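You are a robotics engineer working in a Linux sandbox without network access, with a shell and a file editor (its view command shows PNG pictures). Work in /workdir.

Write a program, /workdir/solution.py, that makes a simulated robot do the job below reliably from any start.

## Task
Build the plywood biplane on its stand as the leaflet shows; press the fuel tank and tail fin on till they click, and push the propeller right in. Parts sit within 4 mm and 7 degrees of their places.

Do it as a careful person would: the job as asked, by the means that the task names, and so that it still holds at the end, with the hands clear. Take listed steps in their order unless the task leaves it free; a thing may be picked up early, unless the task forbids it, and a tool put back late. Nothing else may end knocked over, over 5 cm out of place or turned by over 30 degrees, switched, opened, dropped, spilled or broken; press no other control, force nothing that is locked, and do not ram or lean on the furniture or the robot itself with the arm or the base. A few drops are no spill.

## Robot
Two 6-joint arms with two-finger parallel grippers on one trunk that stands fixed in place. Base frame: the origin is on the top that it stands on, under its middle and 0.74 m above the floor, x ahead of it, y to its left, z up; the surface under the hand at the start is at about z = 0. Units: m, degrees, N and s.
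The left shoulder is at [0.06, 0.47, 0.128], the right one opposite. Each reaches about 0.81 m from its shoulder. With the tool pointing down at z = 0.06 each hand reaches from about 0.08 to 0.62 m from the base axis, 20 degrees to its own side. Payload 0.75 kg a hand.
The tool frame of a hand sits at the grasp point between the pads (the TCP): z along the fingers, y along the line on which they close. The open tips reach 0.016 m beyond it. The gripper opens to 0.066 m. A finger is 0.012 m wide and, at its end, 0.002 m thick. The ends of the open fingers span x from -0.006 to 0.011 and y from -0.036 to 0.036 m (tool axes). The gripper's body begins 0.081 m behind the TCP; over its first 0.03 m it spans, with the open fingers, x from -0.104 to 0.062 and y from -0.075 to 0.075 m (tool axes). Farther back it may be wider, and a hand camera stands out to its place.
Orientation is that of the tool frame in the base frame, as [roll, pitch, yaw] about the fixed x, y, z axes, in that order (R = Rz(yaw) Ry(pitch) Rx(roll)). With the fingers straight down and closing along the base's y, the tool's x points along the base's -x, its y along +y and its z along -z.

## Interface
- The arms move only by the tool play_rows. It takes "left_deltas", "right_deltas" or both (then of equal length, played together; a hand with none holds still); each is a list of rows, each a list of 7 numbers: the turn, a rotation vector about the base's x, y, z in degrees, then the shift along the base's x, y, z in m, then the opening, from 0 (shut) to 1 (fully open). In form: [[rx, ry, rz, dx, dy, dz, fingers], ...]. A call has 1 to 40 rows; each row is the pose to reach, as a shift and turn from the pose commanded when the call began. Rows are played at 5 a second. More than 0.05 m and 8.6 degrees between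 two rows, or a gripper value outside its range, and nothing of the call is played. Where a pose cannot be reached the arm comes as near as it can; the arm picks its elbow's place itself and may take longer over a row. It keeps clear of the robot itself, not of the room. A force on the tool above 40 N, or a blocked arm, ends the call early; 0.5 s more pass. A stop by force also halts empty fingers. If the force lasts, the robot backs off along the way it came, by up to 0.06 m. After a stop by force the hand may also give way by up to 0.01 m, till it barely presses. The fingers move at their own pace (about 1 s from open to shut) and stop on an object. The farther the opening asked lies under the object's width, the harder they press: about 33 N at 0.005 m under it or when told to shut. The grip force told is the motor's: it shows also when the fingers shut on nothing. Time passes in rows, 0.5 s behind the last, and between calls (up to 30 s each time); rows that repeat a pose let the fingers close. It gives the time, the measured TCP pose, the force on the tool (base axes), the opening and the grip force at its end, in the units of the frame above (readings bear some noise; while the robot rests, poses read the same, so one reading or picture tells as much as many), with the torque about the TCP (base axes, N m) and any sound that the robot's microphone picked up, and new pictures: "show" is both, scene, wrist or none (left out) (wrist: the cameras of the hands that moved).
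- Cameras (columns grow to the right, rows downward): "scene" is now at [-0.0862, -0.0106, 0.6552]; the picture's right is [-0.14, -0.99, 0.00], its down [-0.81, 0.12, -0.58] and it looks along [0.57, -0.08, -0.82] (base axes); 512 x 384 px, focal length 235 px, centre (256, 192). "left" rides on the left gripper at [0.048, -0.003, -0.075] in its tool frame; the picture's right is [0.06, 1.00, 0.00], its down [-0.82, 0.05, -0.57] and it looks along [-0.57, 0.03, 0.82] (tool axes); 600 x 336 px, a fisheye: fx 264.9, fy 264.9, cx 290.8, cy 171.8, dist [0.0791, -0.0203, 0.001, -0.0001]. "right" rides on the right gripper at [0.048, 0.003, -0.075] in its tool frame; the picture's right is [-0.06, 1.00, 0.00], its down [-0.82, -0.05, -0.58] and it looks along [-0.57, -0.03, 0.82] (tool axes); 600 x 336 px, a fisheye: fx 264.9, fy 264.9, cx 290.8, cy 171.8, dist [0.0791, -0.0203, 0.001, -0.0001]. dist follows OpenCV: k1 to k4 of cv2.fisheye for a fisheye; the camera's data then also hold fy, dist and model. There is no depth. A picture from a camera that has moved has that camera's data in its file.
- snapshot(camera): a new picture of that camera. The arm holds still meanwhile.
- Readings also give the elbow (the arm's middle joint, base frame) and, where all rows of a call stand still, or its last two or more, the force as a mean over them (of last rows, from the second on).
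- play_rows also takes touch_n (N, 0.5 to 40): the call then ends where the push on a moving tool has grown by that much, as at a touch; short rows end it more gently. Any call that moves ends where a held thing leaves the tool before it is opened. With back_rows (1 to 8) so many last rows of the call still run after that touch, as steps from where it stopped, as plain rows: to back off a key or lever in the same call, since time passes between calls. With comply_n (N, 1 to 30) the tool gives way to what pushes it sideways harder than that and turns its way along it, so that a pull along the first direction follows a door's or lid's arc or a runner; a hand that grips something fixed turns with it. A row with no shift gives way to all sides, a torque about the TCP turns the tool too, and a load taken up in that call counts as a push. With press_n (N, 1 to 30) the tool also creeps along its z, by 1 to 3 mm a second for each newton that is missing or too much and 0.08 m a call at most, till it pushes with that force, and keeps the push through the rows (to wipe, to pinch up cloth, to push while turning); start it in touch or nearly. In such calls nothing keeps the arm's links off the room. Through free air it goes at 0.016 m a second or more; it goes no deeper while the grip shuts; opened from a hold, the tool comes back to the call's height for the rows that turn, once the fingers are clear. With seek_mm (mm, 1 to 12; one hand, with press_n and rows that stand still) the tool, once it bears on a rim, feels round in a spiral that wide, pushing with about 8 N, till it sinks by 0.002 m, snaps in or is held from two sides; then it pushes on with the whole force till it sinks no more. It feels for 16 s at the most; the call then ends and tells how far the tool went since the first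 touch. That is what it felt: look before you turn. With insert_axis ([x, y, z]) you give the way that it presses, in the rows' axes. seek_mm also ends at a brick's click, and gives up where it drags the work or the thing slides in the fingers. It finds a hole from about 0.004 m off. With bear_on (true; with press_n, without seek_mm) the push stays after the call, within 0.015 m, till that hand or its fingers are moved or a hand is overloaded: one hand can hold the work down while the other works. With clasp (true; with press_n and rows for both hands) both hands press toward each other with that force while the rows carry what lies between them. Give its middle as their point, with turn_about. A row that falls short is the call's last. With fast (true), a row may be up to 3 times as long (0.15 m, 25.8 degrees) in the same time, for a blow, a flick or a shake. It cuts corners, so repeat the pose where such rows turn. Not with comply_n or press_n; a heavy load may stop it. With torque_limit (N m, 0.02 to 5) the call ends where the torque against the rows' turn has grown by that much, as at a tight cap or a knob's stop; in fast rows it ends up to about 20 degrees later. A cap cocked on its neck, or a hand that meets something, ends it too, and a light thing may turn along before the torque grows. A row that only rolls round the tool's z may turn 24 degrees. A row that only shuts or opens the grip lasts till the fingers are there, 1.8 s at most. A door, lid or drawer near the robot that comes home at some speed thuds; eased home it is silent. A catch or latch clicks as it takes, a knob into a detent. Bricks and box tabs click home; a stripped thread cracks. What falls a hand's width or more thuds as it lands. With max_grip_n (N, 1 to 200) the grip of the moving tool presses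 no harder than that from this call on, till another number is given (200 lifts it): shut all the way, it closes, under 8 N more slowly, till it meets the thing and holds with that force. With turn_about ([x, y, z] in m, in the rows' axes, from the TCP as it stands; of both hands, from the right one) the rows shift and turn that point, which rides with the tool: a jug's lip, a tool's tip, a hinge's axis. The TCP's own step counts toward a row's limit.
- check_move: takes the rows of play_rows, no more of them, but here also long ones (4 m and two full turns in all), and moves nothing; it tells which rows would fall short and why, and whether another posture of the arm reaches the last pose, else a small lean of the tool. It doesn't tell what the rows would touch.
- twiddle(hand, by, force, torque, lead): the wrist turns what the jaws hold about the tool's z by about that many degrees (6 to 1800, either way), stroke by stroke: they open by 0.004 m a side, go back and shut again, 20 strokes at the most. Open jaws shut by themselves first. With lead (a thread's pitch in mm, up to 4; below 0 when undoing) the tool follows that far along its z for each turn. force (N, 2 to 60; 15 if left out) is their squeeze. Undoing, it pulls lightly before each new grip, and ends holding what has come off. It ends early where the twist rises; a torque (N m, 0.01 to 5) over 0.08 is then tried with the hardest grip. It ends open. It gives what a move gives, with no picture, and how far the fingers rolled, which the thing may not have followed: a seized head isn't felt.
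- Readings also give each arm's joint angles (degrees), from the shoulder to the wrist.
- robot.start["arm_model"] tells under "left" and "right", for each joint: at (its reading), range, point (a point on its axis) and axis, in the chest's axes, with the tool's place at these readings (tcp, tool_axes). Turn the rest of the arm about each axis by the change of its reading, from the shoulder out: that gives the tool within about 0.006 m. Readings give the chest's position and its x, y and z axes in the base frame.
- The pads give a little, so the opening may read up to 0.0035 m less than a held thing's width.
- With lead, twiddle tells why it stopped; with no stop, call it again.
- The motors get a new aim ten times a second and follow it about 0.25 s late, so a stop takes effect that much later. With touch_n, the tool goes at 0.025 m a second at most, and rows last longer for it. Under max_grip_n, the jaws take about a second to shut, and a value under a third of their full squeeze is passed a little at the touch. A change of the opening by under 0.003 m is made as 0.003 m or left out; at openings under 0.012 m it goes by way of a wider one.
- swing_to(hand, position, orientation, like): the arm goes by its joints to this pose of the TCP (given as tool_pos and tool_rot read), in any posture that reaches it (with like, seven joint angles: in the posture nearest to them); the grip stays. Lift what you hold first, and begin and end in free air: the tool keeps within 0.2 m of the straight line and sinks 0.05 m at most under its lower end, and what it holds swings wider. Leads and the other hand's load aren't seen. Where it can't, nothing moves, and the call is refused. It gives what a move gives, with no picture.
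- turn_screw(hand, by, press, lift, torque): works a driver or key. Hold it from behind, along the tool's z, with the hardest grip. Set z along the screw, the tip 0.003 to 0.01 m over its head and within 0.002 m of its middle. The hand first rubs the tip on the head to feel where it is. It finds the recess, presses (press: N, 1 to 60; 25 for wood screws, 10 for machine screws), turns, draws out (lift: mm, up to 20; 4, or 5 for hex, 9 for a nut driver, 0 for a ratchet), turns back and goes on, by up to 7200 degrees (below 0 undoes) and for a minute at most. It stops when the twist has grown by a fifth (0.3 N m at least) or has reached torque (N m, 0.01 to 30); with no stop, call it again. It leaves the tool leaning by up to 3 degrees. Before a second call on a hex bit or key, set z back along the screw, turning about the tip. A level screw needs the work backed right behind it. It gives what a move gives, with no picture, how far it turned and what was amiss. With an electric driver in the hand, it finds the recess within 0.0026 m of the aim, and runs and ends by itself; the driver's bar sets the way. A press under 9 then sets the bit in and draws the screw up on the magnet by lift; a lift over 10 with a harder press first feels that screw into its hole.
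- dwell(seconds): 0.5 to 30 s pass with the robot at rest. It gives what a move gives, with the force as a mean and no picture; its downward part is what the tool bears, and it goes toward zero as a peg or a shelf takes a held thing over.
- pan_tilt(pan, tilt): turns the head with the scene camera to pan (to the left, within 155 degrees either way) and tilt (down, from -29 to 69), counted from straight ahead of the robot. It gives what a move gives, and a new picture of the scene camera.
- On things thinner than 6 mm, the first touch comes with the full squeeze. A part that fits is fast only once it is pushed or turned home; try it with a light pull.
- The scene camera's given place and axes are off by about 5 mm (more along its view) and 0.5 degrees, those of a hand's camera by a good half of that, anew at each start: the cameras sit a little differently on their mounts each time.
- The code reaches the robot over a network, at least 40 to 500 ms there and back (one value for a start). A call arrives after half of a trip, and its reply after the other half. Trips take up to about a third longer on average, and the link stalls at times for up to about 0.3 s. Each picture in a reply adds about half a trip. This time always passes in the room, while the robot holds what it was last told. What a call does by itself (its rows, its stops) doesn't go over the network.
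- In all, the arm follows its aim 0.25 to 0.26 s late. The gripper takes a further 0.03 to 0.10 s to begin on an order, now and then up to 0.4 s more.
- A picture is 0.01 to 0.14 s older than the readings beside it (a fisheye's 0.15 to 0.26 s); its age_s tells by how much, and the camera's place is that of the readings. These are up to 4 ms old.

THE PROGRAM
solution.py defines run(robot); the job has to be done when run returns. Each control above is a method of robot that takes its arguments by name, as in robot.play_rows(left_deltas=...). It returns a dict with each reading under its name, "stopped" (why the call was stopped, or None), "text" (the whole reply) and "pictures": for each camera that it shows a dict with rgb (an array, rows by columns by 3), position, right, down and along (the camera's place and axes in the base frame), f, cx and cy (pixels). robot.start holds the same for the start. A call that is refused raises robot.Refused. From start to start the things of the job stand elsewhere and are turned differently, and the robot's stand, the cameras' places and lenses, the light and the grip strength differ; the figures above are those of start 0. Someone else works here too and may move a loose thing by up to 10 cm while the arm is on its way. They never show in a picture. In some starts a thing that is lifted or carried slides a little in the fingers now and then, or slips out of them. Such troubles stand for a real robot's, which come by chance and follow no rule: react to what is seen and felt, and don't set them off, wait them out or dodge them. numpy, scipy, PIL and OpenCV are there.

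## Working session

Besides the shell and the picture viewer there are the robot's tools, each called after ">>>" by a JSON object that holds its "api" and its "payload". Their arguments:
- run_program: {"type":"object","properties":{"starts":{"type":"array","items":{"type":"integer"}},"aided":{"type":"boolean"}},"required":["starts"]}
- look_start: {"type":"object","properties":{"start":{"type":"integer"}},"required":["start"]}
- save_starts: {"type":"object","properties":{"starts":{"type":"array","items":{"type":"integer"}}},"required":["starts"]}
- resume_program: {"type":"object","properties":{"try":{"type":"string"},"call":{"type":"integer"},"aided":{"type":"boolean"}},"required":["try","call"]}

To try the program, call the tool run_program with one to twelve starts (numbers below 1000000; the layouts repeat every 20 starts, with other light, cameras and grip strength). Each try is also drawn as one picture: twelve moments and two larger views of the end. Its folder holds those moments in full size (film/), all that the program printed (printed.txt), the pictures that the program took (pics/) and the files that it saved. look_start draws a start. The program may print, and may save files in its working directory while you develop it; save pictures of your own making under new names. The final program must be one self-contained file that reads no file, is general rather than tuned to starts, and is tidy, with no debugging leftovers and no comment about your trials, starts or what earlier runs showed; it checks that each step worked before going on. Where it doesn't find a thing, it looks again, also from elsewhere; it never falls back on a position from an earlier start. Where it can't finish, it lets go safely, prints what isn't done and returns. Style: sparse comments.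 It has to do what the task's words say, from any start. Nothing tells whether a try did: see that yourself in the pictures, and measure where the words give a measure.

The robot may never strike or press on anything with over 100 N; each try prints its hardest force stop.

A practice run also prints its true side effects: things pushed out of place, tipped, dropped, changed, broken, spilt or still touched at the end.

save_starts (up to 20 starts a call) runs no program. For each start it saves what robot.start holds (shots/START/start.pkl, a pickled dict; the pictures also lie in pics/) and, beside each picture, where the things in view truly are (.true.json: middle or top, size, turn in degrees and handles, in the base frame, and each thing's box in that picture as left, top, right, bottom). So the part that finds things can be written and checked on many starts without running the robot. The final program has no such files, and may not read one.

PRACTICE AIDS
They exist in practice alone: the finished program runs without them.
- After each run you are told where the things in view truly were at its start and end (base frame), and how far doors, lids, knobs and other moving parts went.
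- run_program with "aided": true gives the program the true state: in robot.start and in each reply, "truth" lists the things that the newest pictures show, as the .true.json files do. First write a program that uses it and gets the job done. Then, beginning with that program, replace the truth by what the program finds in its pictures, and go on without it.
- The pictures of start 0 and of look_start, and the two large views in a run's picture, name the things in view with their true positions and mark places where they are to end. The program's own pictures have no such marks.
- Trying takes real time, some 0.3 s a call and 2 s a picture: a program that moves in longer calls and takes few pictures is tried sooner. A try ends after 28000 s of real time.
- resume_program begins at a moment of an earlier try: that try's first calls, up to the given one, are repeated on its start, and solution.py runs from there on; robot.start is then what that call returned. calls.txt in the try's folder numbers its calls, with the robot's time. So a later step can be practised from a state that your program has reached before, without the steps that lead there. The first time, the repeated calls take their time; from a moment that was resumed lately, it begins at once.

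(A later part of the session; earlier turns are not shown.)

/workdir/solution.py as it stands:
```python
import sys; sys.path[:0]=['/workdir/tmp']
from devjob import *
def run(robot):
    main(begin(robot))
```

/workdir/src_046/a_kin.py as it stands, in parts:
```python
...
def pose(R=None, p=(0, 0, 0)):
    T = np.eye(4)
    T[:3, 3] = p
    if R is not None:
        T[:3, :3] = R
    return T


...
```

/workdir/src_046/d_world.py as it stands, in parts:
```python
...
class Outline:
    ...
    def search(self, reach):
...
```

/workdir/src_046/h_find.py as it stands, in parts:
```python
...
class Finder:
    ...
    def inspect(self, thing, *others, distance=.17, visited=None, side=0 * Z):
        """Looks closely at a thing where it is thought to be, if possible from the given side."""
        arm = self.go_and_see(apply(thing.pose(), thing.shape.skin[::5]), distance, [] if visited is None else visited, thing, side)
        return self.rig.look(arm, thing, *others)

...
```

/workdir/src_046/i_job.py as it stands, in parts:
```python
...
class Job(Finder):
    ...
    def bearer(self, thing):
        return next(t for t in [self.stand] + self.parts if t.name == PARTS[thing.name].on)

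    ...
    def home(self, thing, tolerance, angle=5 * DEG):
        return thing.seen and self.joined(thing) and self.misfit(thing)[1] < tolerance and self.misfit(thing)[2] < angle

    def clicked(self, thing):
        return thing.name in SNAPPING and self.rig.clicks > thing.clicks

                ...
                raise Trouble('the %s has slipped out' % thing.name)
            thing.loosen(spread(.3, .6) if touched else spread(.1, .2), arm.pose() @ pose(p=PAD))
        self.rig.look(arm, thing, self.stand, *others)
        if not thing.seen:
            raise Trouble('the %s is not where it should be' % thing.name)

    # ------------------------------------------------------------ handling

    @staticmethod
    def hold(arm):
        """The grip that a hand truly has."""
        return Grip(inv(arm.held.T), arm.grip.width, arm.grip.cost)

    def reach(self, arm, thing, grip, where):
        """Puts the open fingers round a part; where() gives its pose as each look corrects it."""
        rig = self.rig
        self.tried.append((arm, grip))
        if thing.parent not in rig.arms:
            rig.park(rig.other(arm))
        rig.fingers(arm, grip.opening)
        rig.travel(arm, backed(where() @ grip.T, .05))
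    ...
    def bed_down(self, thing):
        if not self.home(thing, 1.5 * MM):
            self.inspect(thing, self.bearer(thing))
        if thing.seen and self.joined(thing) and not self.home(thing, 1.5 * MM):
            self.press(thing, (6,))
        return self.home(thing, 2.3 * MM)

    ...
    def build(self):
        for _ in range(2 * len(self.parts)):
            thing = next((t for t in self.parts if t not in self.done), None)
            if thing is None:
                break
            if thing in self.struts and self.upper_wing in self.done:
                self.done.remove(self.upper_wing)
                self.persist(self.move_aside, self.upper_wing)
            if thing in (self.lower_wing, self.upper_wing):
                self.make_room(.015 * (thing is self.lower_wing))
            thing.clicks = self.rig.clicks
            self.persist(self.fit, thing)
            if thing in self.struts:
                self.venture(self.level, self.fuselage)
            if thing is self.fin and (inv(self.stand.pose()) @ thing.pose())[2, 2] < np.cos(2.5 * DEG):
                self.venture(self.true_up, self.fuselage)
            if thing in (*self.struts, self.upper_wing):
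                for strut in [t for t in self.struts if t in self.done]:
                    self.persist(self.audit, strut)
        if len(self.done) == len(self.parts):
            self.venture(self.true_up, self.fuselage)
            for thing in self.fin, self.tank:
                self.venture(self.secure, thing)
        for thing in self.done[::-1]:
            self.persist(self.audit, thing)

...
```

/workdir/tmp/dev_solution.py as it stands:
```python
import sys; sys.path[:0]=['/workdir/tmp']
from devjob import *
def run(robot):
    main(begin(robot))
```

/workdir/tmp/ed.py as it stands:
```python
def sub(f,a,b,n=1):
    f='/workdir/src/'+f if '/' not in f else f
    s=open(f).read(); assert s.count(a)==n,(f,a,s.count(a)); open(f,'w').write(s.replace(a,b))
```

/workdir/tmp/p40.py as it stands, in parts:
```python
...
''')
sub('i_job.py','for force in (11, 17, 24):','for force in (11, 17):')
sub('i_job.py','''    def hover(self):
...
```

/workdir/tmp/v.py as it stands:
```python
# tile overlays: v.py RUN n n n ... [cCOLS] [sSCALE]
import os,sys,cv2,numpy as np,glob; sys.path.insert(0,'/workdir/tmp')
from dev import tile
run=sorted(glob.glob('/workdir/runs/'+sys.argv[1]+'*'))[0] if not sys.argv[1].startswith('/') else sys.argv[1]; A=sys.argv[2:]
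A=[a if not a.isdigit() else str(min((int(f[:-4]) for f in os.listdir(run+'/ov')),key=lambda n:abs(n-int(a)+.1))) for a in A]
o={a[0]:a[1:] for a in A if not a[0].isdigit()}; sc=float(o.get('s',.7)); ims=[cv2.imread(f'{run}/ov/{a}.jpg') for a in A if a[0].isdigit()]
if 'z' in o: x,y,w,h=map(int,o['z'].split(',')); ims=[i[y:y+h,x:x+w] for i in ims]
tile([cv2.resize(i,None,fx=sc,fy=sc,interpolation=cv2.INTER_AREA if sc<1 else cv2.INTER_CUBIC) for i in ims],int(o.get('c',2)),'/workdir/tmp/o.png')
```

View /workdir/tmp/o.png

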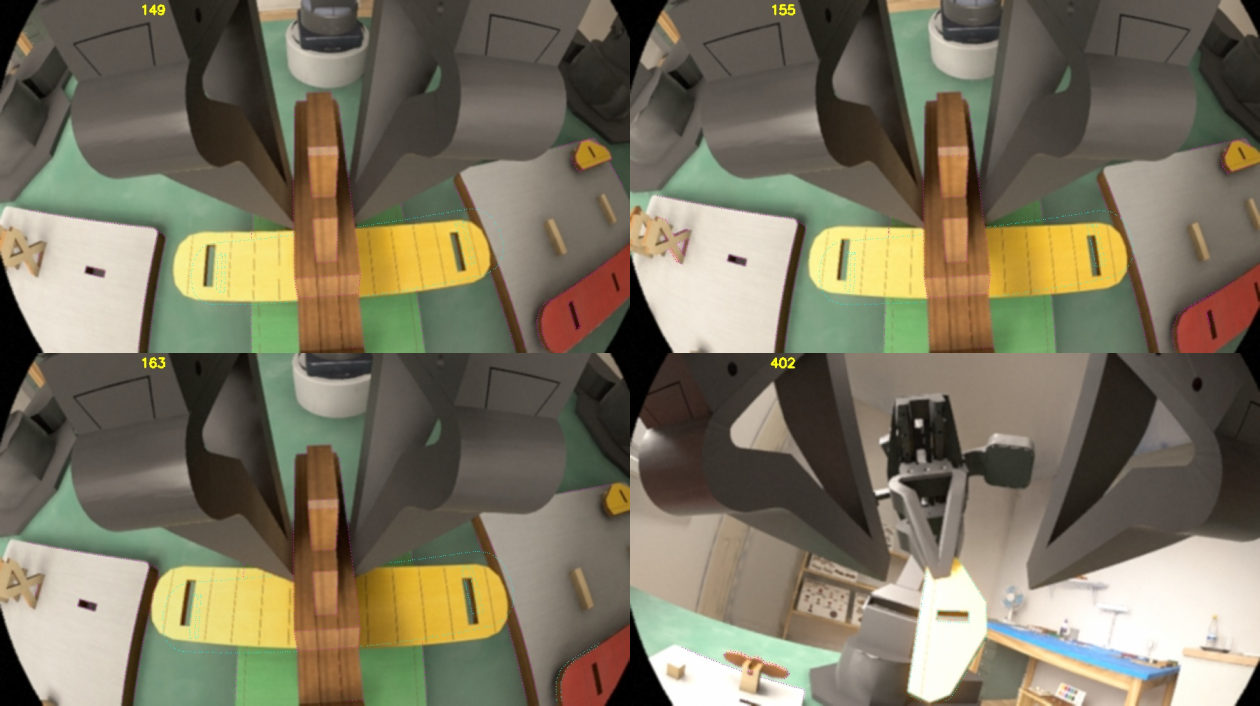

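```bash
cd /workdir; W=200 bash tmp/ll.sh 046_start255 100 136; W=200 bash tmp/ll.sh 046_start255 169 225 | grep -v 'plan fus'; sed -n '/^class World/,$p' src/d_world.py
```

```text
100 look *stand:0.85/123 fusel:1.00/28 *lower:0.89/201 fusel:0.79/34 upper:0.74/148
100 plan lower wing 0.3 [('left', 42, [0.0, -0.0, 3.0], [0.3, 0.0, -1.0])]
102 look *stand:0.96/133 fusel:0.98/58 *under:0.00/0 *lower:0.81/201 fusel:0.92/108
102 stage [2.6 -2.6 14. 1. 0. 0. 0.] seen [4. 1.4 42.7] rot [0.3 -0.9 0.4] S [283.8 -30.1]
104 look *stand:0.89/147 fusel:0.99/63 *under:0.00/0 *lower:0.82/201 fusel:0.84/92
104 stage [2.6 -2.6 14. 1. 0. 0. 0.] seen [4.6 -2.3 13.4] rot [-0.1 -0.1 0.] S [283.9 -30.]
106 look *stand:0.90/155 fusel:0.99/67 *under:0.00/0 *lower:0.83/200 fusel:0.91/85
106 stage [2.6 -2.6 4. 1. 0. 0. 0.] seen [2.5 -2.9 2.4] rot [-0.2 0. -0.1] S [283.9 -30.]
109 look *stand:0.89/159 fusel:1.00/64 *under:0.00/0 *lower:0.83/199 fusel:0.88/87
109 stage [-0.6 0.6 -1. 1. -0.2 0.2 -2.] seen [1.3 -1.1 -1.1] rot [-0. -0.1 -0.2] S [284. -29.9]
111 look *stand:0.90/157 fusel:1.00/66 *under:0.82/13 *lower:0.83/200 fusel:0.90/94
111 stage [-2.6 2.5 -1. 1. -0.2 0.2 -2.] seen [0.3 4.4 0.6] rot [-4.4 -1.2 4.8] S [284. -29.8]
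113 look *stand:0.93/168 fusel:0.99/22 *under:0.00/0 *lower:0.83/201 fusel:0.92/29
113 stage [0 0 10 0 0 0 0] seen [2.3 -2.2 3.9] rot [0.8 0.7 -1.7] S [283.3 -29.6]
113 > withdraw lower wing 
115 look *stand:0.91/147 fusel:0.99/63 *under:0.00/0 *lower:0.82/202 fusel:0.89/57
115 stage [2.6 -2.6 14. 1. 0. 0. 0.] seen [2.9 -0.5 14.] rot [-0. -0.3 0.4] S [283.6 -29.7]
117 look *stand:0.87/155 fusel:0.98/64 *under:0.00/0 *lower:0.84/201 fusel:0.88/49
117 stage [2.6 -2.6 4. 1. 0. 0. 0.] seen [1.9 -3. 2.3] rot [-0. 0.3 -0.2] S [283.8 -29.8]
120 look *stand:0.91/158 fusel:0.99/66 *under:0.00/0 *lower:0.83/200 fusel:0.95/54
120 stage [-0.6 0.6 -1. 1. -0.2 0.2 -2.] seen [1.4 -1.5 -0.6] rot [1.1 0.1 -1.1] S [283.8 -30.2]
122 look *stand:0.91/156 fusel:0.99/65 *under:0.00/0 *lower:0.83/200 fusel:0.93/59
122 stage [-2.6 2.6 -1. 1. -0.2 0.2 -2.] seen [0.7 -0.7 -0.5] rot [0.7 -0.1 -0.8] S [283.9 -29.7]
124 look *stand:0.91/157 fusel:0.98/61 *under:0.00/0 *lower:0.84/198 fusel:0.95/69
124 stage [-4.1 4.1 -1. 1. -0.2 0.2 -2.] seen [-0.7 -0.4 -0.5] rot [0.5 -0.2 -0.8] S [284. -29.6]
126 look *stand:0.90/159 fusel:1.00/62 *under:0.00/0 *lower:0.87/187 fusel:0.91/91
126 stage [-4.1 5.3 -1. 1. -0.2 0.2 -2.] seen [-2.6 4.4 -2.7] rot [0.4 0.1 -0.7] S [283.9 -30.]
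128 look *stand:0.92/150 fusel:0.99/37 *under:0.78/52 *lower:0.87/167 fusel:0.88/79
128 stage [-1.3 2.2 -3.2 0. -0.1 0.1 -2.] seen [-0.5 0.2 -14.6] rot [0.3 2.7 -0.] S [283.8 -29.6]
130 look *stand:0.91/142 fusel:0.97/38 *under:0.88/56 *lower:0.92/144 fusel:0.89/67
130 stage [0. 0. -19. 0. -0. -0. -2.5] seen [-0.4 -0. -18.9] rot [-0.3 0.3 -0.2] S [283.9 -29.9]
134 look *stand:0.92/162 fusel:0.99/62 *under:0.75/40 *lower:0.91/151 fusel:0.89/107
134 DONE lower wing [-0.3 0.3 -1.8 -0.1 12.3 0.6] clicks 0
175 look fusel:0.92/90 *fusel:0.87/270
175 > drag fuselage
178 look *stand:0.00/0 fusel:1.00/83 *fusel:0.97/205
180 look *stand:0.00/0 fusel:0.99/77 *fusel:0.91/258
189 look fusel:0.99/87
189 identify fuselage True [488. -399. 35.] [-0. 0. 1.] z [-0. 0. 1.]
191 look fusel:1.00/31 *fusel:0.95/263
194 look fusel:1.00/82 *fusel:0.95/190
196 look fusel:1.00/87 *fusel:0.93/237
199 447 took fuselage w 17.6 [0. 0.3 0.7 0.1 0.1 0.1]
201 look fusel:1.00/90 *fusel:0.83/259
203 look *stand:0.92/43 fusel:0.97/94 *under:0.00/0 lower:0.96/205 *fusel:0.82/260 upper:0.83/103
203 stage [2.6 2.6 14. 1. 0. 0. 0.] seen [2.8 5.8 38.6] rot [1.3 2.9 3.4] S [283.9 -30.2]
205 look *stand:0.99/38 fusel:0.98/87 *under:0.00/0 lower:0.95/222 *fusel:0.82/260 upper:0.80/104
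205 stage [2.6 2.6 14. 1. 0. 0. 0.] seen [3.8 2.7 14.] rot [0.2 -0.1 0.2] S [283.9 -30.2]
207 look *stand:0.89/41 fusel:0.98/78 *under:0.00/0 lower:0.91/230 *fusel:0.82/257 upper:0.82/100
207 stage [2.6 2.6 4. 1. 0. 0. 0.] seen [3.6 2.7 2.5] rot [0.1 -0.2 -0.] S [283.8 -30.2]
210 look *stand:0.96/38 fusel:0.99/75 *under:0.00/0 lower:0.90/211 *fusel:0.83/256 upper:0.82/97
210 stage [-0.6 -0.6 -1. 1. -0.2 -0.2 -2.] seen [2.5 2.2 -1.3] rot [-0.5 3.1 -0.4] S [283.5 -30.]
212 look *stand:0.94/42 fusel:0.97/82 *under:0.00/0 lower:0.86/252 *fusel:0.83/260 upper:0.73/91
212 stage [-2.6 -2.6 -1. 1. -0.2 -0.2 -2.] seen [-0.7 -0.9 -3.8] rot [0.3 -0.3 -0.3] S [283.7 -30.]
214 look *stand:0.95/37 fusel:0.96/87 *under:0.00/0 lower:0.87/305 *fusel:0.75/258 upper:0.63/74
214 stage [-0.4 -0.4 -4.3 0. -0.1 -0.1 -2.] seen [-0. -0.6 -8.4] rot [-0.4 -0.7 0.3] S [283.8 -30.2]
216 look *stand:0.97/40 fusel:0.97/87 *under:0.00/0 lower:0.85/317 *fusel:0.72/259 upper:0.63/67
216 stage [0. 0. -13. 0. -0. -0. -2.5] seen [0.2 -0.5 -12.8] rot [-0.1 -1.3 0.] S [284. -30.1]
220 look *stand:0.96/46 fusel:0.98/116 *under:0.00/0 lower:0.89/287 *fusel:0.86/211 upper:0.78/75
220 DONE fuselage [-0.3 -0.1 -0. 0.1 0.2 0.4] clicks 0
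223 look stand:0.98/53 fusel:0.99/265 *strut:0.91/72
223 plan strut 0.0 [('right', 6, [0.0, 0.0, 32.0], [0.0, 0.0, -1.0])]
class World:
    def __init__(self):
        self.things, self.cov, self.mat = [], np.zeros((0, 0)), np.array([[-.02, -.62], [.67, .56]])

    def add(self, thing, cov):
        n = len(self.cov)
        self.cov = np.pad(self.cov, (0, len(cov)))
        self.cov[n:, n:] = cov
        self.things.append(thing)
        return slice(n, n + len(cov))

    def bodies(self, *without):
        return [b for t in self.things if t not in without for b in t.bodies()]

    def correct(self, x):
        for thing in self.things:
            thing.correct(x[thing.at])

    def relation(self, thing, other, point):
        """How the errors move one thing against another, about a point."""
        return about(-point) @ (thing.jacobian() - other.jacobian())

    def constrain(self, G, error, cov):
        gain = self.cov @ G.T @ np.linalg.inv(G @ self.cov @ G.T + cov)
        self.correct(gain @ error)
        self.cov = self.cov - gain @ G @ self.cov

    def observe(self, picture, focus=()):
        """Fits the things in view one by one, the surest first, and then all together."""
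        camera, queue, seen = picture.camera, [], []
        for thing in self.things:
            thing.fit, thing.seen = None, False
            own = thing.marks(camera)
            if own:
                p = np.vstack([apply(inv(camera.pose()) @ T, s.skin[::3]) for s, T in own])
                uv = picture.project(p)
                uv = uv[picture.within(uv, -15) & (p[:, 2] > 0)]
                extent = np.ptp(uv, axis=0).mean() if len(uv) > 4 else 0
                if extent > (8 if thing in focus else 28):
                    queue.append((thing is not camera.parent, thing in focus and thing.shape.radius < .08, -extent, len(queue), thing))
        before, moved = self.cov.copy(), np.zeros(len(self.cov))

        def parts(thing):
            own = thing.marks(camera)
            centre = np.mean([apply(T, s.mid) for s, T in own], 0)
            return own, self.bodies(thing), centre, self.relation(thing, camera, centre)

        for *_, thing in sorted(queue):
            own, others, centre, G = parts(thing)
            S = G @ self.cov @ G.T + spread(.03, .02)
            fit = Fit(picture, own, others, centre, S)
            for scale, enough in ((1, .93), (9, .65)) if thing in focus else ():
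                if fit.support > enough:
                    break
                calm, (cov, frame) = self.cov.copy(), thing.doubt()
                thing.loosen(cov * scale, frame)
                wider = G @ self.cov @ G.T + spread(.03, .02)
                second = Fit(picture, own, others, centre, wider)
                if second.score > max(fit.score + .05, .5) and second.count > .6 * fit.count:
                    fit, S, before = second, wider, before + self.cov - calm
                else:
                    self.cov = calm
            thing.fit, thing.seen = fit, fit.support > (.45 if thing in focus else .55)
            if thing.seen:
                gain = self.cov @ G.T @ np.linalg.inv(S)
                self.correct(gain @ fit.motion)
                moved += gain @ fit.motion
                self.cov = self.cov - gain @ (S - np.linalg.inv(np.linalg.inv(S) + fit.information / 3)) @ gain.T
                seen.append(thing)
        rows = []
        for thing in seen:
            own, others, centre, G = parts(thing)
            edges = Outline(picture, camera.pose(), own, others, centre, 3.)
            if edges.count > 10:
                edges.search(3)
                rows.append((edges, G))
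        x, gain = np.zeros(len(before)), np.eye(len(before))
        for radius in (1.2, 1., .8, .8):
            H, b = np.zeros_like(before), np.zeros_like(x)
            for edges, G in rows:
                Hk, bk = edges.equations((G @ x)[None], radius)
                H, b = H + G.T @ Hk[0] @ G, b + G.T @ bk[0]
            gain = np.linalg.inv(np.eye(len(x)) + before @ H)
            x = gain @ (before @ b - moved)
        self.correct(x)
        self.cov = (gain @ before + before @ gain.T) / 2
```

```bash
cd /workdir; python3 tmp/v.py 046_start255 130 134 137 203 c2 s0.7
```

```text
(no output)
```

View /workdir/tmp/o.png

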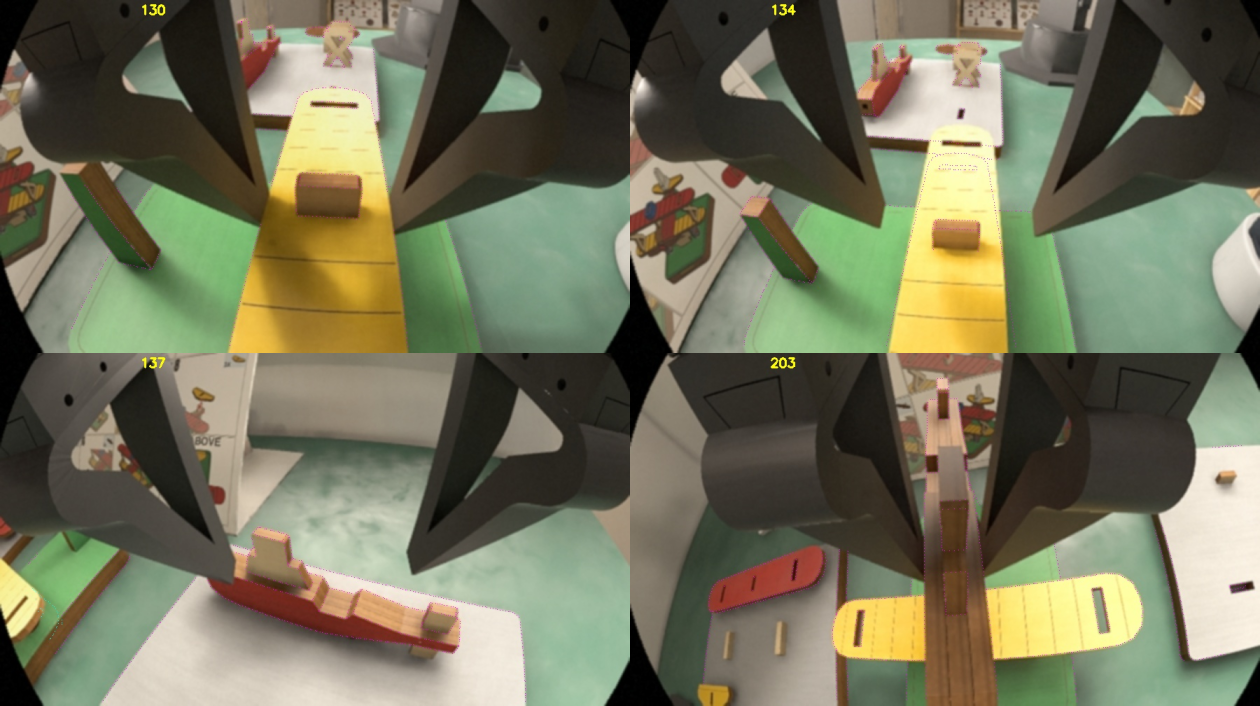

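```bash
cd /workdir/tmp && python3 - <<'E'
from ed import sub
sub('i_job.py',"""        if not self.home(thing, 1.5 * MM):
            self.inspect(thing, self.bearer(thing))
        if thing.seen and""","""        if not self.home(thing, 1.5 * MM) or self.leans(thing, 5 * DEG):
            self.inspect(thing, self.bearer(thing))
        if thing.seen and""")
sub('i_job.py',"""    def clicked(self, thing):""","""    @staticmethod
    def leans(thing, angle):
        return thing.pose()[2, 2] < np.cos(angle)

    def clicked(self, thing):""")
sub('i_job.py',"if thing is self.fin and (inv(self.stand.pose()) @ thing.pose())[2, 2] < np.cos(2.5 * DEG):","if thing is self.fin and self.leans(thing, 2.5 * DEG):")
E
cd /workdir; W=200 bash tmp/ll.sh 046_start246 455 505 | cut -c1-200; grep -h 'DONE' runs/04[0-6]*/log.txt | python3 -c "
import sys,re
for l in sys.stdin:
    v=[float(x) for x in re.search(r'\[(.*)\]',l).group(1).split()]
    if max(abs(v[3]),abs(v[4]))>4.5 and 'prop' not in l: print(l.strip())"
```

```text
455 look *stand:0.00/0 fusel:0.99/44 lower:0.39/44 *fusel:0.71/184 upper:0.86/80 *tailp:0.97/100
455 DONE tailplane [-1. -0.2 0.7 -0.1 -0. 1.2] clicks 1
459 look stand:0.79/78 lower:0.78/48 *fin:0.97/68
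459 plan fin 6.3 [('right', 16, [0.0, -1.0, 8.0], [0.0, -0.3, 1.0]), ('left', 28, [0.0, -1.0, 8.0], [0.0, 0.0, -1.0])]
462 1219 !! play_rows right hand out of reach, approached as far as the arm can: row 19 (row 19: the arm can't take that pose from this posture; short by 0.031 m and 5.0 degrees)
462 1219 TROUBLE a move ended early: out of reach
462 1219 > recover fin
467 look stand:0.95/51 *fin:0.86/86
467 plan fin 7.4 [('right', 16, [0.0, -1.0, 8.0], [0.0, -0.3, 1.0]), ('left', 6, [0.0, 7.0, 33.0], [0.0, -0.3, -1.0])]
470 look *stand:0.83/41 lower:0.97/21 *fin:1.00/42
472 look *stand:0.89/20 *fin:0.91/54
476 1264 took fin w 14.9 [0. -0.8 -0.9 0. -0.1 0.1]
478 look *stand:0.84/17 *fin:0.74/49
478 plan fin 6.0 [('right', 16, [-0.0, -3.0, 8.0], [0.0, -0.3, 1.0]), ('left', 6, [0.0, 7.0, 33.0], [0.0, 0.0, -1.0])]
481 look *fin:0.71/51
484 look *fin:0.67/66
486 look *fin:0.57/90
489 1304 took fin w 4.7 [-0. 0.6 1.3 -0.2 -0.1 -0.3]
494 look *fin:0.33/87
494 TROUBLE the fin is not where it should be
494 > recover fin
496 1323 > look_over
498 1331 look stand:0.84/26 fusel:0.94/50 lower:0.95/15 fusel:0.60/19 upper:0.81/51
499 look stand:0.59/68 fusel:0.81/17 lower:0.28/18 fusel:0.80/56 *fin:0.65/91
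499 > put_down left
499 plan fin 0.2 [('left', 6, [0.0, 2.0, 22.0], [0.0, 0.0, -1.0])]
499 plan fin 0.7 [('left', 6, [0.0, 2.0, 22.0], [0.0, 0.3, -1.0])]
499 plan fin 0.2 [('left', 6, [0.0, 2.0, 22.0], [0.0, 0.0, -1.0])]
499 plan fin 0.3 [('left', 6, [0.0, 2.0, 22.0], [0.0, 0.0, -1.0])]
499 plan fin 0.3 [('left', 6, [0.0, 2.0, 22.0], [0.0, 0.0, -1.0])]
499 plan fin 0.3 [('left', 6, [0.0, 2.0, 22.0], [0.0, 0.0, -1.0])]
499 plan fin 1.1 [('left', 28, [0.0, -1.0, 8.0], [0.0, 0.0, -1.0])]
499 plan fin 0.2 [('left', 6, [0.0, 2.0, 22.0], [0.0, 0.0, -1.0])]
499 plan fin 0.3 [('left', 6, [0.0, 2.0, 22.0], [0.0, 0.0, -1.0])]
499 plan fin 0.3 [('left', 6, [0.0, 2.0, 22.0], [0.0, 0.0, -1.0])]
569 0 DONE fin [ 6.8  1.   4.4 -6.8  4.4  0.4] clicks 2
134 0 DONE lower wing [-0.3  0.3 -1.8 -0.1 12.3  0.6] clicks 0
```

```bash
cd /workdir; cp tmp/dev_solution.py solution.py; cp -r src src_047; export OMP_NUM_THREADS=1; (time timeout 560 python3 tmp/fake.py 7) 2>&1 | tail -5
```

```text
done 10

real	1m8.506s
user	1m5.294s
sys	0m2.592s
```

>>> {"api": "run_program", "payload": {"starts": [243,247,251,252,254,257,258,260,266,268,275,279]}}

```text
start 243: the program ran to its end; ended at 1038 s after 473 calls; force stops 0; side effects: none; picture: runs/047_start243/film.png
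truly, at the start (base frame, m): biplane stand middle [0.305, 0.044, 0.041], turned 93.0 degrees; undercarriage middle [0.153, -0.343, 0.036], turned 90.0 degrees; lower wing middle [0.27, 0.344, 0.028], turned -108.0 degrees; fuselage middle [0.14, -0.102, 0.035], turned 177.0 degrees; wing strut middle [0.24, -0.277, 0.036], turned -91.0 degrees; wing strut middle [0.24, -0.315, 0.036], turned -91.0 degrees; upper wing middle [0.339, 0.322, 0.028], turned -108.0 degrees; tailplane middle [0.224, 0.435, 0.028], turned -108.0 degrees; propeller middle [0.256, -0.351, 0.043], turned -1.0 degrees; fuel tank middle [0.157, 0.367, 0.007], turned 52.0 degrees; tail fin middle [0.21, 0.198, 0.006], turned 143.0 degrees; wing parts board middle [0.274, 0.343, 0.013], turned -108.0 degrees; biplane leaflet middle [0.546, 0.076, 0.133], turned -92.0 degrees; fuselage parts board middle [0.287, -0.261, 0.025], turned -91.0 degrees
truly, at the end (base frame, m): biplane stand middle [0.303, 0.042, 0.041], turned 92.0 degrees; undercarriage middle [0.329, 0.043, 0.043], turned -88.0 degrees; lower wing middle [0.329, 0.043, 0.063], turned -88.0 degrees; fuselage middle [0.301, 0.042, 0.101], turned 93.0 degrees; wing strut middle [0.327, 0.121, 0.092], turned 92.0 degrees; wing strut middle [0.332, -0.035, 0.092], turned -88.0 degrees; upper wing middle [0.329, 0.043, 0.121], turned -89.0 degrees; tailplane middle [0.233, 0.039, 0.095], turned 92.0 degrees; propeller middle [0.379, 0.045, 0.086], turned 92.0 degrees; fuel tank middle [0.329, 0.043, 0.131], turned -87.0 degrees; tail fin middle [0.231, 0.038, 0.12], turned 93.0 degrees; wing parts board middle [0.274, 0.343, 0.013], turned -108.0 degrees; fuselage parts board middle [0.286, -0.262, 0.025], turned -91.0 degrees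; biplane leaflet middle [0.546, 0.076, 0.133], turned -92.0 degrees
done 10

start 247: the program ran to its end; ended at 866 s after 419 calls; force stops 0; side effects: none; picture: runs/047_start247/film.png
truly, at the start (base frame, m): biplane stand middle [0.286, 0.019, 0.041], turned -26.0 degrees; undercarriage middle [0.305, -0.179, 0.04], turned -93.0 degrees; lower wing middle [0.333, 0.362, 0.028], turned -85.0 degrees; fuselage middle [0.402, -0.235, 0.051], turned 177.0 degrees; wing strut middle [0.303, -0.261, 0.036], turned -93.0 degrees; wing strut middle [0.3, -0.299, 0.036], turned -93.0 degrees; upper wing middle [0.406, 0.369, 0.028], turned -85.0 degrees; tailplane middle [0.256, 0.427, 0.028], turned -85.0 degrees; propeller middle [0.314, -0.336, 0.043], turned -3.0 degrees; fuel tank middle [0.191, 0.33, 0.007], turned 93.0 degrees; tail fin middle [0.155, 0.189, 0.006], turned 44.0 degrees; fuselage parts board middle [0.349, -0.248, 0.025], turned -93.0 degrees; wing parts board middle [0.338, 0.363, 0.013], turned -85.0 degrees; biplane leaflet middle [0.596, 0.088, 0.133], turned -92.0 degrees
truly, at the end (base frame, m): biplane stand middle [0.285, 0.016, 0.041], turned -26.0 degrees; undercarriage middle [0.274, -0.007, 0.043], turned -26.0 degrees; lower wing middle [0.274, -0.007, 0.063], turned -26.0 degrees; fuselage middle [0.286, 0.019, 0.101], turned -26.0 degrees; wing strut middle [0.344, -0.042, 0.092], turned -26.0 degrees; wing strut middle [0.204, 0.028, 0.092], turned -26.0 degrees; upper wing middle [0.274, -0.007, 0.121], turned -26.0 degrees; tailplane middle [0.316, 0.08, 0.095], turned -26.0 degrees; propeller middle [0.252, -0.052, 0.086], turned -26.0 degrees; fuel tank middle [0.274, -0.007, 0.131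], turned -26.0 degrees; tail fin middle [0.316, 0.082, 0.12], turned -26.0 degrees; wing parts board middle [0.338, 0.363, 0.013], turned -85.0 degrees; fuselage parts board middle [0.347, -0.249, 0.025], turned -93.0 degrees; biplane leaflet middle [0.596, 0.088, 0.133], turned -92.0 degrees
done 10

start 251: the program ran to its end; ended at 1007 s after 456 calls; force stops 0; side effects: none; picture: runs/047_start251/film.png
truly, at the start (base frame, m): biplane stand middle [0.25, -0.059, 0.041], turned 41.0 degrees; undercarriage middle [0.237, -0.274, 0.04], turned -89.0 degrees; lower wing middle [0.278, 0.279, 0.028], turned -89.0 degrees; fuselage middle [0.122, -0.28, 0.035], turned -22.0 degrees; wing strut middle [0.241, -0.356, 0.036], turned -89.0 degrees; wing strut middle [0.241, -0.394, 0.036], turned -89.0 degrees; upper wing middle [0.351, 0.28, 0.028], turned -89.0 degrees; tailplane middle [0.206, 0.35, 0.028], turned -89.0 degrees; propeller middle [0.258, -0.43, 0.043], turned 1.0 degrees; fuel tank middle [0.11, 0.3, 0.007], turned -13.0 degrees; tail fin middle [0.133, 0.154, 0.006], turned -50.0 degrees; biplane leaflet middle [0.52, -0.042, 0.133], turned -86.0 degrees; wing parts board middle [0.283, 0.279, 0.013], turned -89.0 degrees; fuselage parts board middle [0.286, -0.339, 0.025], turned -89.0 degrees
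truly, at the end (base frame, m): biplane stand middle [0.249, -0.06, 0.041], turned 41.0 degrees; undercarriage middle [0.266, -0.079, 0.043], turned 40.0 degrees; lower wing middle [0.266, -0.079, 0.063], turned -139.0 degrees; fuselage middle [0.248, -0.057, 0.101], turned 40.0 degrees; wing strut middle [0.326, -0.029, 0.092], turned 40.0 degrees; wing strut middle [0.207, -0.13, 0.092], turned -140.0 degrees; upper wing middle [0.267, -0.079, 0.121], turned 40.0 degrees; tailplane middle [0.204, -0.005, 0.095], turned 40.0 degrees; propeller middle [0.299, -0.117, 0.086], turned 41.0 degrees; fuel tank middle [0.267, -0.079, 0.131], turned -140.0 degrees; tail fin middle [0.203, -0.004, 0.12], turned 41.0 degrees; fuselage parts board middle [0.285, -0.34, 0.025], turned -89.0 degrees; wing parts board middle [0.283, 0.279, 0.013], turned -89.0 degrees; biplane leaflet middle [0.52, -0.042, 0.133], turned -86.0 degrees
done 10

start 252: the program ran to its end; ended at 881 s after 419 calls; force stops 0; side effects: none; picture: runs/047_start252/film.png
truly, at the start (base frame, m): biplane stand middle [0.292, 0.022, 0.041], turned 15.0 degrees; undercarriage middle [0.288, -0.181, 0.04], turned -87.0 degrees; lower wing middle [0.336, 0.332, 0.028], turned -92.0 degrees; fuselage middle [0.391, -0.225, 0.051], turned -177.0 degrees; wing strut middle [0.295, -0.262, 0.036], turned -87.0 degrees; wing strut middle [0.297, -0.3, 0.036], turned -87.0 degrees; upper wing middle [0.409, 0.33, 0.028], turned -92.0 degrees; tailplane middle [0.267, 0.406, 0.028], turned -92.0 degrees; propeller middle [0.315, -0.336, 0.043], turned 3.0 degrees; fuel tank middle [0.197, 0.368, 0.007], turned -17.0 degrees; tail fin middle [0.231, 0.185, 0.006], turned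 16.0 degrees; fuselage parts board middle [0.34, -0.244, 0.025], turned -87.0 degrees; wing parts board middle [0.341, 0.332, 0.013], turned -92.0 degrees; biplane leaflet middle [0.591, 0.094, 0.133], turned -96.0 degrees
truly, at the end (base frame, m): biplane stand middle [0.291, 0.023, 0.041], turned 14.0 degrees; undercarriage middle [0.297, -0.002, 0.043], turned 14.0 degrees; lower wing middle [0.298, -0.002, 0.063], turned 15.0 degrees; fuselage middle [0.29, 0.026, 0.101], turned 14.0 degrees; wing strut middle [0.373, 0.018, 0.092], turned 15.0 degrees; wing strut middle [0.222, -0.023, 0.092], turned -165.0 degrees; upper wing middle [0.297, -0.002, 0.121], turned 15.0 degrees; tailplane middle [0.273, 0.092, 0.095], turned 15.0 degrees; propeller middle [0.31, -0.05, 0.086], turned 13.0 degrees; fuel tank middle [0.297, -0.002, 0.131], turned -166.0 degrees; tail fin middle [0.273, 0.093, 0.12], turned 15.0 degrees; wing parts board middle [0.341, 0.332, 0.013], turned -92.0 degrees; fuselage parts board middle [0.338, -0.245, 0.025], turned -87.0 degrees; biplane leaflet middle [0.591, 0.094, 0.133], turned -96.0 degrees
done 10

start 254: the program ran to its end; ended at 1144 s after 493 calls; force stops 0; side effects: none; picture: runs/047_start254/film.png
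truly, at the start (base frame, m): biplane stand middle [0.344, 0.059, 0.041], turned 41.0 degrees; undercarriage middle [0.303, -0.155, 0.04], turned -91.0 degrees; lower wing middle [0.339, 0.333, 0.028], turned -82.0 degrees; fuselage middle [0.402, -0.206, 0.051], turned 179.0 degrees; wing strut middle [0.304, -0.237, 0.036], turned -91.0 degrees; wing strut middle [0.303, -0.275, 0.036], turned -91.0 degrees; upper wing middle [0.411, 0.343, 0.028], turned -82.0 degrees; tailplane middle [0.258, 0.394, 0.028], turned -82.0 degrees; propeller middle [0.319, -0.311, 0.043], turned -1.0 degrees; fuel tank middle [0.178, 0.278, 0.007], turned 63.0 degrees; tail fin middle [0.175, 0.191, 0.006], turned 135.0 degrees; wing parts board middle [0.344, 0.333, 0.013], turned -82.0 degrees; fuselage parts board middle [0.35, -0.221, 0.025], turned -91.0 degrees; biplane leaflet middle [0.596, 0.09, 0.133], turned -83.0 degrees
truly, at the end (base frame, m): biplane stand middle [0.343, 0.055, 0.041], turned 40.0 degrees; undercarriage middle [0.359, 0.036, 0.043], turned -140.0 degrees; lower wing middle [0.359, 0.036, 0.063], turned -140.0 degrees; fuselage middle [0.341, 0.058, 0.101], turned 40.0 degrees; wing strut middle [0.418, 0.086, 0.092], turned 40.0 degrees; wing strut middle [0.3, -0.015, 0.092], turned -140.0 degrees; upper wing middle [0.359, 0.036, 0.121], turned -140.0 degrees; tailplane middle [0.297, 0.11, 0.095], turned 41.0 degrees; propeller middle [0.392, -0.002, 0.086], turned 41.0 degrees; fuel tank middle [0.36, 0.036, 0.131], turned -139.0 degrees; tail fin middle [0.296, 0.111, 0.12], turned 41.0 degrees; wing parts board middle [0.344, 0.333, 0.013], turned -82.0 degrees; fuselage parts board middle [0.348, -0.223, 0.025], turned -91.0 degrees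; biplane leaflet middle [0.596, 0.09, 0.133], turned -83.0 degrees
done 10

start 257: the program ran to its end; ended at 2882 s after 945 calls; force stops 1, the hardest at 42 N; side effects: none; picture: runs/047_start257/film.png
truly, at the start (base frame, m): biplane stand middle [0.285, 0.077, 0.041], turned 89.0 degrees; undercarriage middle [0.311, -0.128, 0.04], turned -88.0 degrees; lower wing middle [0.328, 0.439, 0.028], turned -90.0 degrees; fuselage middle [0.413, -0.175, 0.051], turned -178.0 degrees; wing strut middle [0.316, -0.21, 0.036], turned -88.0 degrees; wing strut middle [0.317, -0.248, 0.036], turned -88.0 degrees; upper wing middle [0.401, 0.438, 0.028], turned -90.0 degrees; tailplane middle [0.258, 0.512, 0.028], turned -90.0 degrees; propeller middle [0.335, -0.284, 0.043], turned 2.0 degrees; fuel tank middle [0.192, 0.434, 0.007], turned -108.0 degrees; tail fin middle [0.153, 0.268, 0.006], turned -55.0 degrees; fuselage parts board middle [0.361, -0.192, 0.025], turned -88.0 degrees; wing parts board middle [0.333, 0.439, 0.013], turned -90.0 degrees; biplane leaflet middle [0.606, 0.045, 0.133], turned -89.0 degrees
truly, at the end (base frame, m): biplane stand middle [0.316, 0.074, 0.041], turned 87.0 degrees; undercarriage middle [0.342, 0.073, 0.044], turned -93.0 degrees; lower wing middle [0.342, 0.073, 0.063], turned 87.0 degrees; fuselage middle [0.206, -0.018, 0.035], turned 85.0 degrees; wing strut middle [0.347, 0.151, 0.092], turned 87.0 degrees; wing strut middle [0.338, -0.005, 0.092], turned -93.0 degrees; upper wing middle [0.234, -0.029, 0.053], turned 86.0 degrees; tailplane middle [0.138, -0.009, 0.03], turned 86.0 degrees; propeller middle [0.334, -0.286, 0.043], turned 3.0 degrees; fuel tank middle [0.234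, -0.033, 0.062], turned -95.0 degrees; tail fin middle [0.455, 0.215, 0.022], turned 119.0 degrees; wing parts board middle [0.333, 0.439, 0.013], turned -90.0 degrees; fuselage parts board middle [0.359, -0.194, 0.025], turned -87.0 degrees; biplane leaflet middle [0.651, 0.019, 0.135], turned -90.0 degrees
rsist(self.fit, thing)
    ~~~~~~~~~~~~^^^^^^^^^^^^^^^^^
  File "/workdir/src/i_job.py", line 576, in persist
    raise Trouble('giving up on the %s' % thing.name)
a_kin.Trouble: giving up on the fin

done 8

start 258: the program ran to its end; ended at 1088 s after 482 calls; force stops 0; side effects: none; picture: runs/047_start258/film.png
truly, at the start (base frame, m): biplane stand middle [0.297, 0.077, 0.041], turned -100.0 degrees; undercarriage middle [0.362, -0.335, 0.036], turned 172.0 degrees; lower wing middle [0.334, 0.433, 0.028], turned -79.0 degrees; fuselage middle [0.446, 0.169, 0.035], turned 3.0 degrees; wing strut middle [0.304, -0.181, 0.036], turned -92.0 degrees; wing strut middle [0.303, -0.219, 0.036], turned -92.0 degrees; upper wing middle [0.406, 0.447, 0.028], turned -79.0 degrees; tailplane middle [0.251, 0.49, 0.028], turned -79.0 degrees; propeller middle [0.317, -0.256, 0.043], turned -2.0 degrees; fuel tank middle [0.292, 0.261, 0.007], turned 53.0 degrees; tail fin middle [0.253, 0.191, 0.006], turned -174.0 degrees; fuselage parts board middle [0.351, -0.167, 0.025], turned -92.0 degrees; wing parts board middle [0.339, 0.434, 0.013], turned -79.0 degrees; biplane leaflet middle [0.604, 0.146, 0.133], turned -93.0 degrees
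truly, at the end (base frame, m): biplane stand middle [0.293, 0.071, 0.041], turned -99.0 degrees; undercarriage middle [0.268, 0.075, 0.043], turned -99.0 degrees; lower wing middle [0.268, 0.075, 0.063], turned -98.0 degrees; fuselage middle [0.296, 0.071, 0.101], turned -99.0 degrees; wing strut middle [0.256, -0.002, 0.092], turned -98.0 degrees; wing strut middle [0.279, 0.152, 0.092], turned -98.0 degrees; upper wing middle [0.268, 0.076, 0.121], turned -98.0 degrees; tailplane middle [0.364, 0.061, 0.095], turned -99.0 degrees; propeller middle [0.219, 0.083, 0.086], turned -98.0 degrees; fuel tank middle [0.268, 0.075, 0.131], turned 82.0 degrees; tail fin middle [0.365, 0.061, 0.12], turned -99.0 degrees; wing parts board middle [0.339, 0.434, 0.013], turned -79.0 degrees; fuselage parts board middle [0.35, -0.167, 0.025], turned -92.0 degrees; biplane leaflet middle [0.604, 0.146, 0.133], turned -93.0 degrees
done 10

start 260: the program ran to its end; ended at 1188 s after 438 calls; force stops 0; side effects: none; picture: runs/047_start260/film.png
truly, at the start (base frame, m): biplane stand middle [0.252, -0.013, 0.041], turned 118.0 degrees; undercarriage middle [0.281, -0.161, 0.036], turned 176.0 degrees; lower wing middle [0.276, 0.263, 0.028], turned -91.0 degrees; fuselage middle [0.289, -0.547, 0.035], turned -94.0 degrees; wing strut middle [0.246, -0.377, 0.036], turned -93.0 degrees; wing strut middle [0.244, -0.415, 0.036], turned -93.0 degrees; upper wing middle [0.349, 0.262, 0.028], turned -91.0 degrees; tailplane middle [0.206, 0.336, 0.028], turned -91.0 degrees; propeller middle [0.258, -0.452, 0.043], turned -3.0 degrees; fuel tank middle [0.135, 0.202, 0.007], turned 89.0 degrees; tail fin middle [0.203, 0.177, 0.038], turned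 -1.0 degrees; biplane leaflet middle [0.534, -0.045, 0.133], turned -93.0 degrees; wing parts board middle [0.281, 0.263, 0.013], turned -91.0 degrees; fuselage parts board middle [0.293, -0.363, 0.025], turned -93.0 degrees
truly, at the end (base frame, m): biplane stand middle [0.251, -0.015, 0.041], turned 117.0 degrees; undercarriage middle [0.274, -0.003, 0.043], turned 117.0 degrees; lower wing middle [0.274, -0.003, 0.063], turned -63.0 degrees; fuselage middle [0.249, -0.016, 0.101], turned 118.0 degrees; wing strut middle [0.239, 0.066, 0.092], turned 117.0 degrees; wing strut middle [0.31, -0.072, 0.092], turned -63.0 degrees; upper wing middle [0.274, -0.003, 0.121], turned -63.0 degrees; tailplane middle [0.189, -0.048, 0.095], turned 118.0 degrees; propeller middle [0.318, 0.021, 0.086], turned 119.0 degrees; fuel tank middle [0.274, -0.003, 0.131], turned -62.0 degrees; tail fin middle [0.187, -0.049, 0.12], turned 118.0 degrees; fuselage parts board middle [0.292, -0.363, 0.025], turned -94.0 degrees; wing parts board middle [0.281, 0.263, 0.013], turned -91.0 degrees; biplane leaflet middle [0.534, -0.045, 0.133], turned -93.0 degrees
done 10

start 266: the program ran to its end; ended at 1248 s after 532 calls; force stops 0; side effects: none; picture: runs/047_start266/film.png
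truly, at the start (base frame, m): biplane stand middle [0.301, 0.059, 0.041], turned -69.0 degrees; undercarriage middle [0.055, -0.098, 0.036], turned 94.0 degrees; lower wing middle [0.332, 0.325, 0.028], turned -94.0 degrees; fuselage middle [0.372, -0.19, 0.051], turned -165.0 degrees; wing strut middle [0.286, -0.247, 0.036], turned -75.0 degrees; wing strut middle [0.296, -0.283, 0.036], turned -75.0 degrees; upper wing middle [0.405, 0.321, 0.028], turned -94.0 degrees; tailplane middle [0.266, 0.402, 0.028], turned -94.0 degrees; propeller middle [0.321, -0.314, 0.043], turned 15.0 degrees; fuel tank middle [0.189, 0.376, 0.007], turned 151.0 degrees; tail fin middle [0.196, 0.222, 0.009], turned -153.0 degrees; wing parts board middle [0.337, 0.325, 0.013], turned -94.0 degrees; fuselage parts board middle [0.326, -0.219, 0.025], turned -75.0 degrees; biplane leaflet middle [0.598, 0.066, 0.133], turned -95.0 degrees
truly, at the end (base frame, m): biplane stand middle [0.299, 0.055, 0.041], turned -69.0 degrees; undercarriage middle [0.275, 0.046, 0.043], turned -69.0 degrees; lower wing middle [0.275, 0.046, 0.063], turned -69.0 degrees; fuselage middle [0.302, 0.056, 0.101], turned -69.0 degrees; wing strut middle [0.303, -0.027, 0.092], turned -69.0 degrees; wing strut middle [0.247, 0.119, 0.092], turned -69.0 degrees; upper wing middle [0.275, 0.046, 0.121], turned -69.0 degrees; tailplane middle [0.366, 0.08, 0.095], turned -69.0 degrees; propeller middle [0.229, 0.028, 0.086], turned -68.0 degrees; fuel tank middle [0.275, 0.046, 0.131], turned -69.0 degrees; tail fin middle [0.367, 0.081, 0.12], turned -69.0 degrees; wing parts board middle [0.337, 0.325, 0.013], turned -94.0 degrees; fuselage parts board middle [0.325, -0.22, 0.025], turned -74.0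 degrees; biplane leaflet middle [0.598, 0.066, 0.133], turned -95.0 degrees
done 10

start 268: the program ran to its end; ended at 1414 s after 525 calls; force stops 0; side effects: none; picture: runs/047_start268/film.png
truly, at the start (base frame, m): biplane stand middle [0.333, -0.012, 0.041], turned -83.0 degrees; undercarriage middle [0.124, -0.224, 0.036], turned -71.0 degrees; lower wing middle [0.318, 0.302, 0.028], turned -94.0 degrees; fuselage middle [0.16, -0.117, 0.035], turned 93.0 degrees; wing strut middle [0.279, -0.296, 0.036], turned -87.0 degrees; wing strut middle [0.281, -0.334, 0.036], turned -87.0 degrees; upper wing middle [0.391, 0.297, 0.028], turned -94.0 degrees; tailplane middle [0.253, 0.38, 0.028], turned -94.0 degrees; propeller middle [0.299, -0.37, 0.043], turned 3.0 degrees; fuel tank middle [0.277, 0.158, 0.01], turned 87.0 degrees; tail fin middle [0.158, 0.111, 0.006], turned 142.0 degrees; wing parts board middle [0.323, 0.302, 0.013], turned -94.0 degrees; fuselage parts board middle [0.324, -0.278, 0.025], turned -87.0 degrees; biplane leaflet middle [0.584, -0.013, 0.133], turned -80.0 degrees
truly, at the end (base frame, m): biplane stand middle [0.333, -0.014, 0.041], turned -83.0 degrees; undercarriage middle [0.307, -0.018, 0.043], turned -83.0 degrees; lower wing middle [0.307, -0.018, 0.063], turned -83.0 degrees; fuselage middle [0.335, -0.014, 0.101], turned -82.0 degrees; wing strut middle [0.317, -0.095, 0.092], turned -83.0 degrees; wing strut middle [0.297, 0.059, 0.092], turned -83.0 degrees; upper wing middle [0.307, -0.018, 0.121], turned -83.0 degrees; tailplane middle [0.403, -0.005, 0.095], turned -83.0 degrees; propeller middle [0.258, -0.025, 0.086], turned -84.0 degrees; fuel tank middle [0.307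, -0.018, 0.131], turned -82.0 degrees; tail fin middle [0.405, -0.005, 0.12], turned -82.0 degrees; wing parts board middle [0.323, 0.302, 0.013], turned -94.0 degrees; fuselage parts board middle [0.323, -0.278, 0.025], turned -87.0 degrees; biplane leaflet middle [0.584, -0.013, 0.133], turned -80.0 degrees
done 10

start 275: the program ran to its end; ended at 935 s after 451 calls; force stops 0; side effects: none; picture: runs/047_start275/film.png
truly, at the start (base frame, m): biplane stand middle [0.286, -0.029, 0.041], turned -94.0 degrees; undercarriage middle [0.248, -0.239, 0.04], turned -98.0 degrees; lower wing middle [0.264, 0.243, 0.028], turned -85.0 degrees; fuselage middle [0.34, -0.304, 0.051], turned 172.0 degrees; wing strut middle [0.239, -0.321, 0.036], turned -98.0 degrees; wing strut middle [0.233, -0.358, 0.036], turned -98.0 degrees; upper wing middle [0.336, 0.249, 0.028], turned -85.0 degrees; tailplane middle [0.186, 0.307, 0.028], turned -85.0 degrees; propeller middle [0.244, -0.397, 0.043], turned -8.0 degrees; fuel tank middle [0.159, 0.171, 0.018], turned 98.0 degrees; tail fin middle [0.261, 0.086, 0.006], turned -31.0 degrees; biplane leaflet middle [0.539, 0.001, 0.133], turned -96.0 degrees; fuselage parts board middle [0.286, -0.311, 0.025], turned -98.0 degrees; wing parts board middle [0.269, 0.243, 0.013], turned -85.0 degrees
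truly, at the end (base frame, m): biplane stand middle [0.286, -0.031, 0.041], turned -94.0 degrees; lower wing middle [0.26, -0.03, 0.063], turned -94.0 degrees; fuselage middle [0.289, -0.032, 0.101], turned -94.0 degrees; wing strut middle [0.255, -0.107, 0.092], turned -94.0 degrees; wing strut middle [0.266, 0.048, 0.092], turned -94.0 degrees; upper wing middle [0.26, -0.03, 0.121], turned -94.0 degrees; tailplane middle [0.357, -0.037, 0.095], turned -94.0 degrees; propeller middle [0.211, -0.026, 0.086], turned -95.0 degrees; fuel tank middle [0.26, -0.03, 0.131], turned -93.0 degrees; tail fin middle [0.358, -0.037, 0.12], turned -94.0 degrees; fuselage parts board middle [0.285, -0.312, 0.025], turned -98.0 degrees; wing parts board middle [0.269, 0.243, 0.013], turned -85.0 degrees; biplane leaflet middle [0.539, 0.001, 0.133], turned -96.0 degrees
done 10

start 279: the program ran to its end; ended at 993 s after 463 calls; force stops 0; side effects: none; picture: runs/047_start279/film.png
truly, at the start (base frame, m): biplane stand middle [0.278, -0.049, 0.041], turned 89.0 degrees; undercarriage middle [0.116, -0.16, 0.036], turned 63.0 degrees; lower wing middle [0.27, 0.259, 0.028], turned -58.0 degrees; fuselage middle [0.177, -0.342, 0.035], turned -178.0 degrees; wing strut middle [0.29, -0.36, 0.036], turned -88.0 degrees; wing strut middle [0.291, -0.398, 0.036], turned -88.0 degrees; upper wing middle [0.332, 0.298, 0.028], turned -58.0 degrees; tailplane middle [0.172, 0.282, 0.028], turned -58.0 degrees; propeller middle [0.308, -0.434, 0.043], turned 2.0 degrees; fuel tank middle [0.214, 0.152, 0.016], turned 87.0 degrees; tail fin middle [0.208, 0.118, 0.006], turned 121.0 degrees; wing parts board middle [0.274, 0.261, 0.013], turned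 -58.0 degrees; biplane leaflet middle [0.616, -0.034, 0.133], turned -88.0 degrees; fuselage parts board middle [0.336, -0.343, 0.025], turned -88.0 degrees
truly, at the end (base frame, m): biplane stand middle [0.279, -0.051, 0.041], turned 88.0 degrees; undercarriage middle [0.305, -0.052, 0.043], turned -92.0 degrees; lower wing middle [0.305, -0.052, 0.063], turned 87.0 degrees; fuselage middle [0.276, -0.051, 0.101], turned 87.0 degrees; wing strut middle [0.308, 0.025, 0.092], turned -93.0 degrees; wing strut middle [0.301, -0.13, 0.092], turned -93.0 degrees; upper wing middle [0.304, -0.052, 0.121], turned -93.0 degrees; tailplane middle [0.208, -0.048, 0.095], turned 87.0 degrees; propeller middle [0.354, -0.055, 0.086], turned 86.0 degrees; fuel tank middle [0.305, -0.053, 0.131], turned 87.0 degrees; tail fin middle [0.206, -0.047, 0.12], turned 87.0 degrees; fuselage parts board middle [0.335, -0.343, 0.025], turned -89.0 degrees; wing parts board middle [0.274, 0.261, 0.013], turned -58.0 degrees; biplane leaflet middle [0.616, -0.034, 0.133], turned -88.0 degrees
done 10
```

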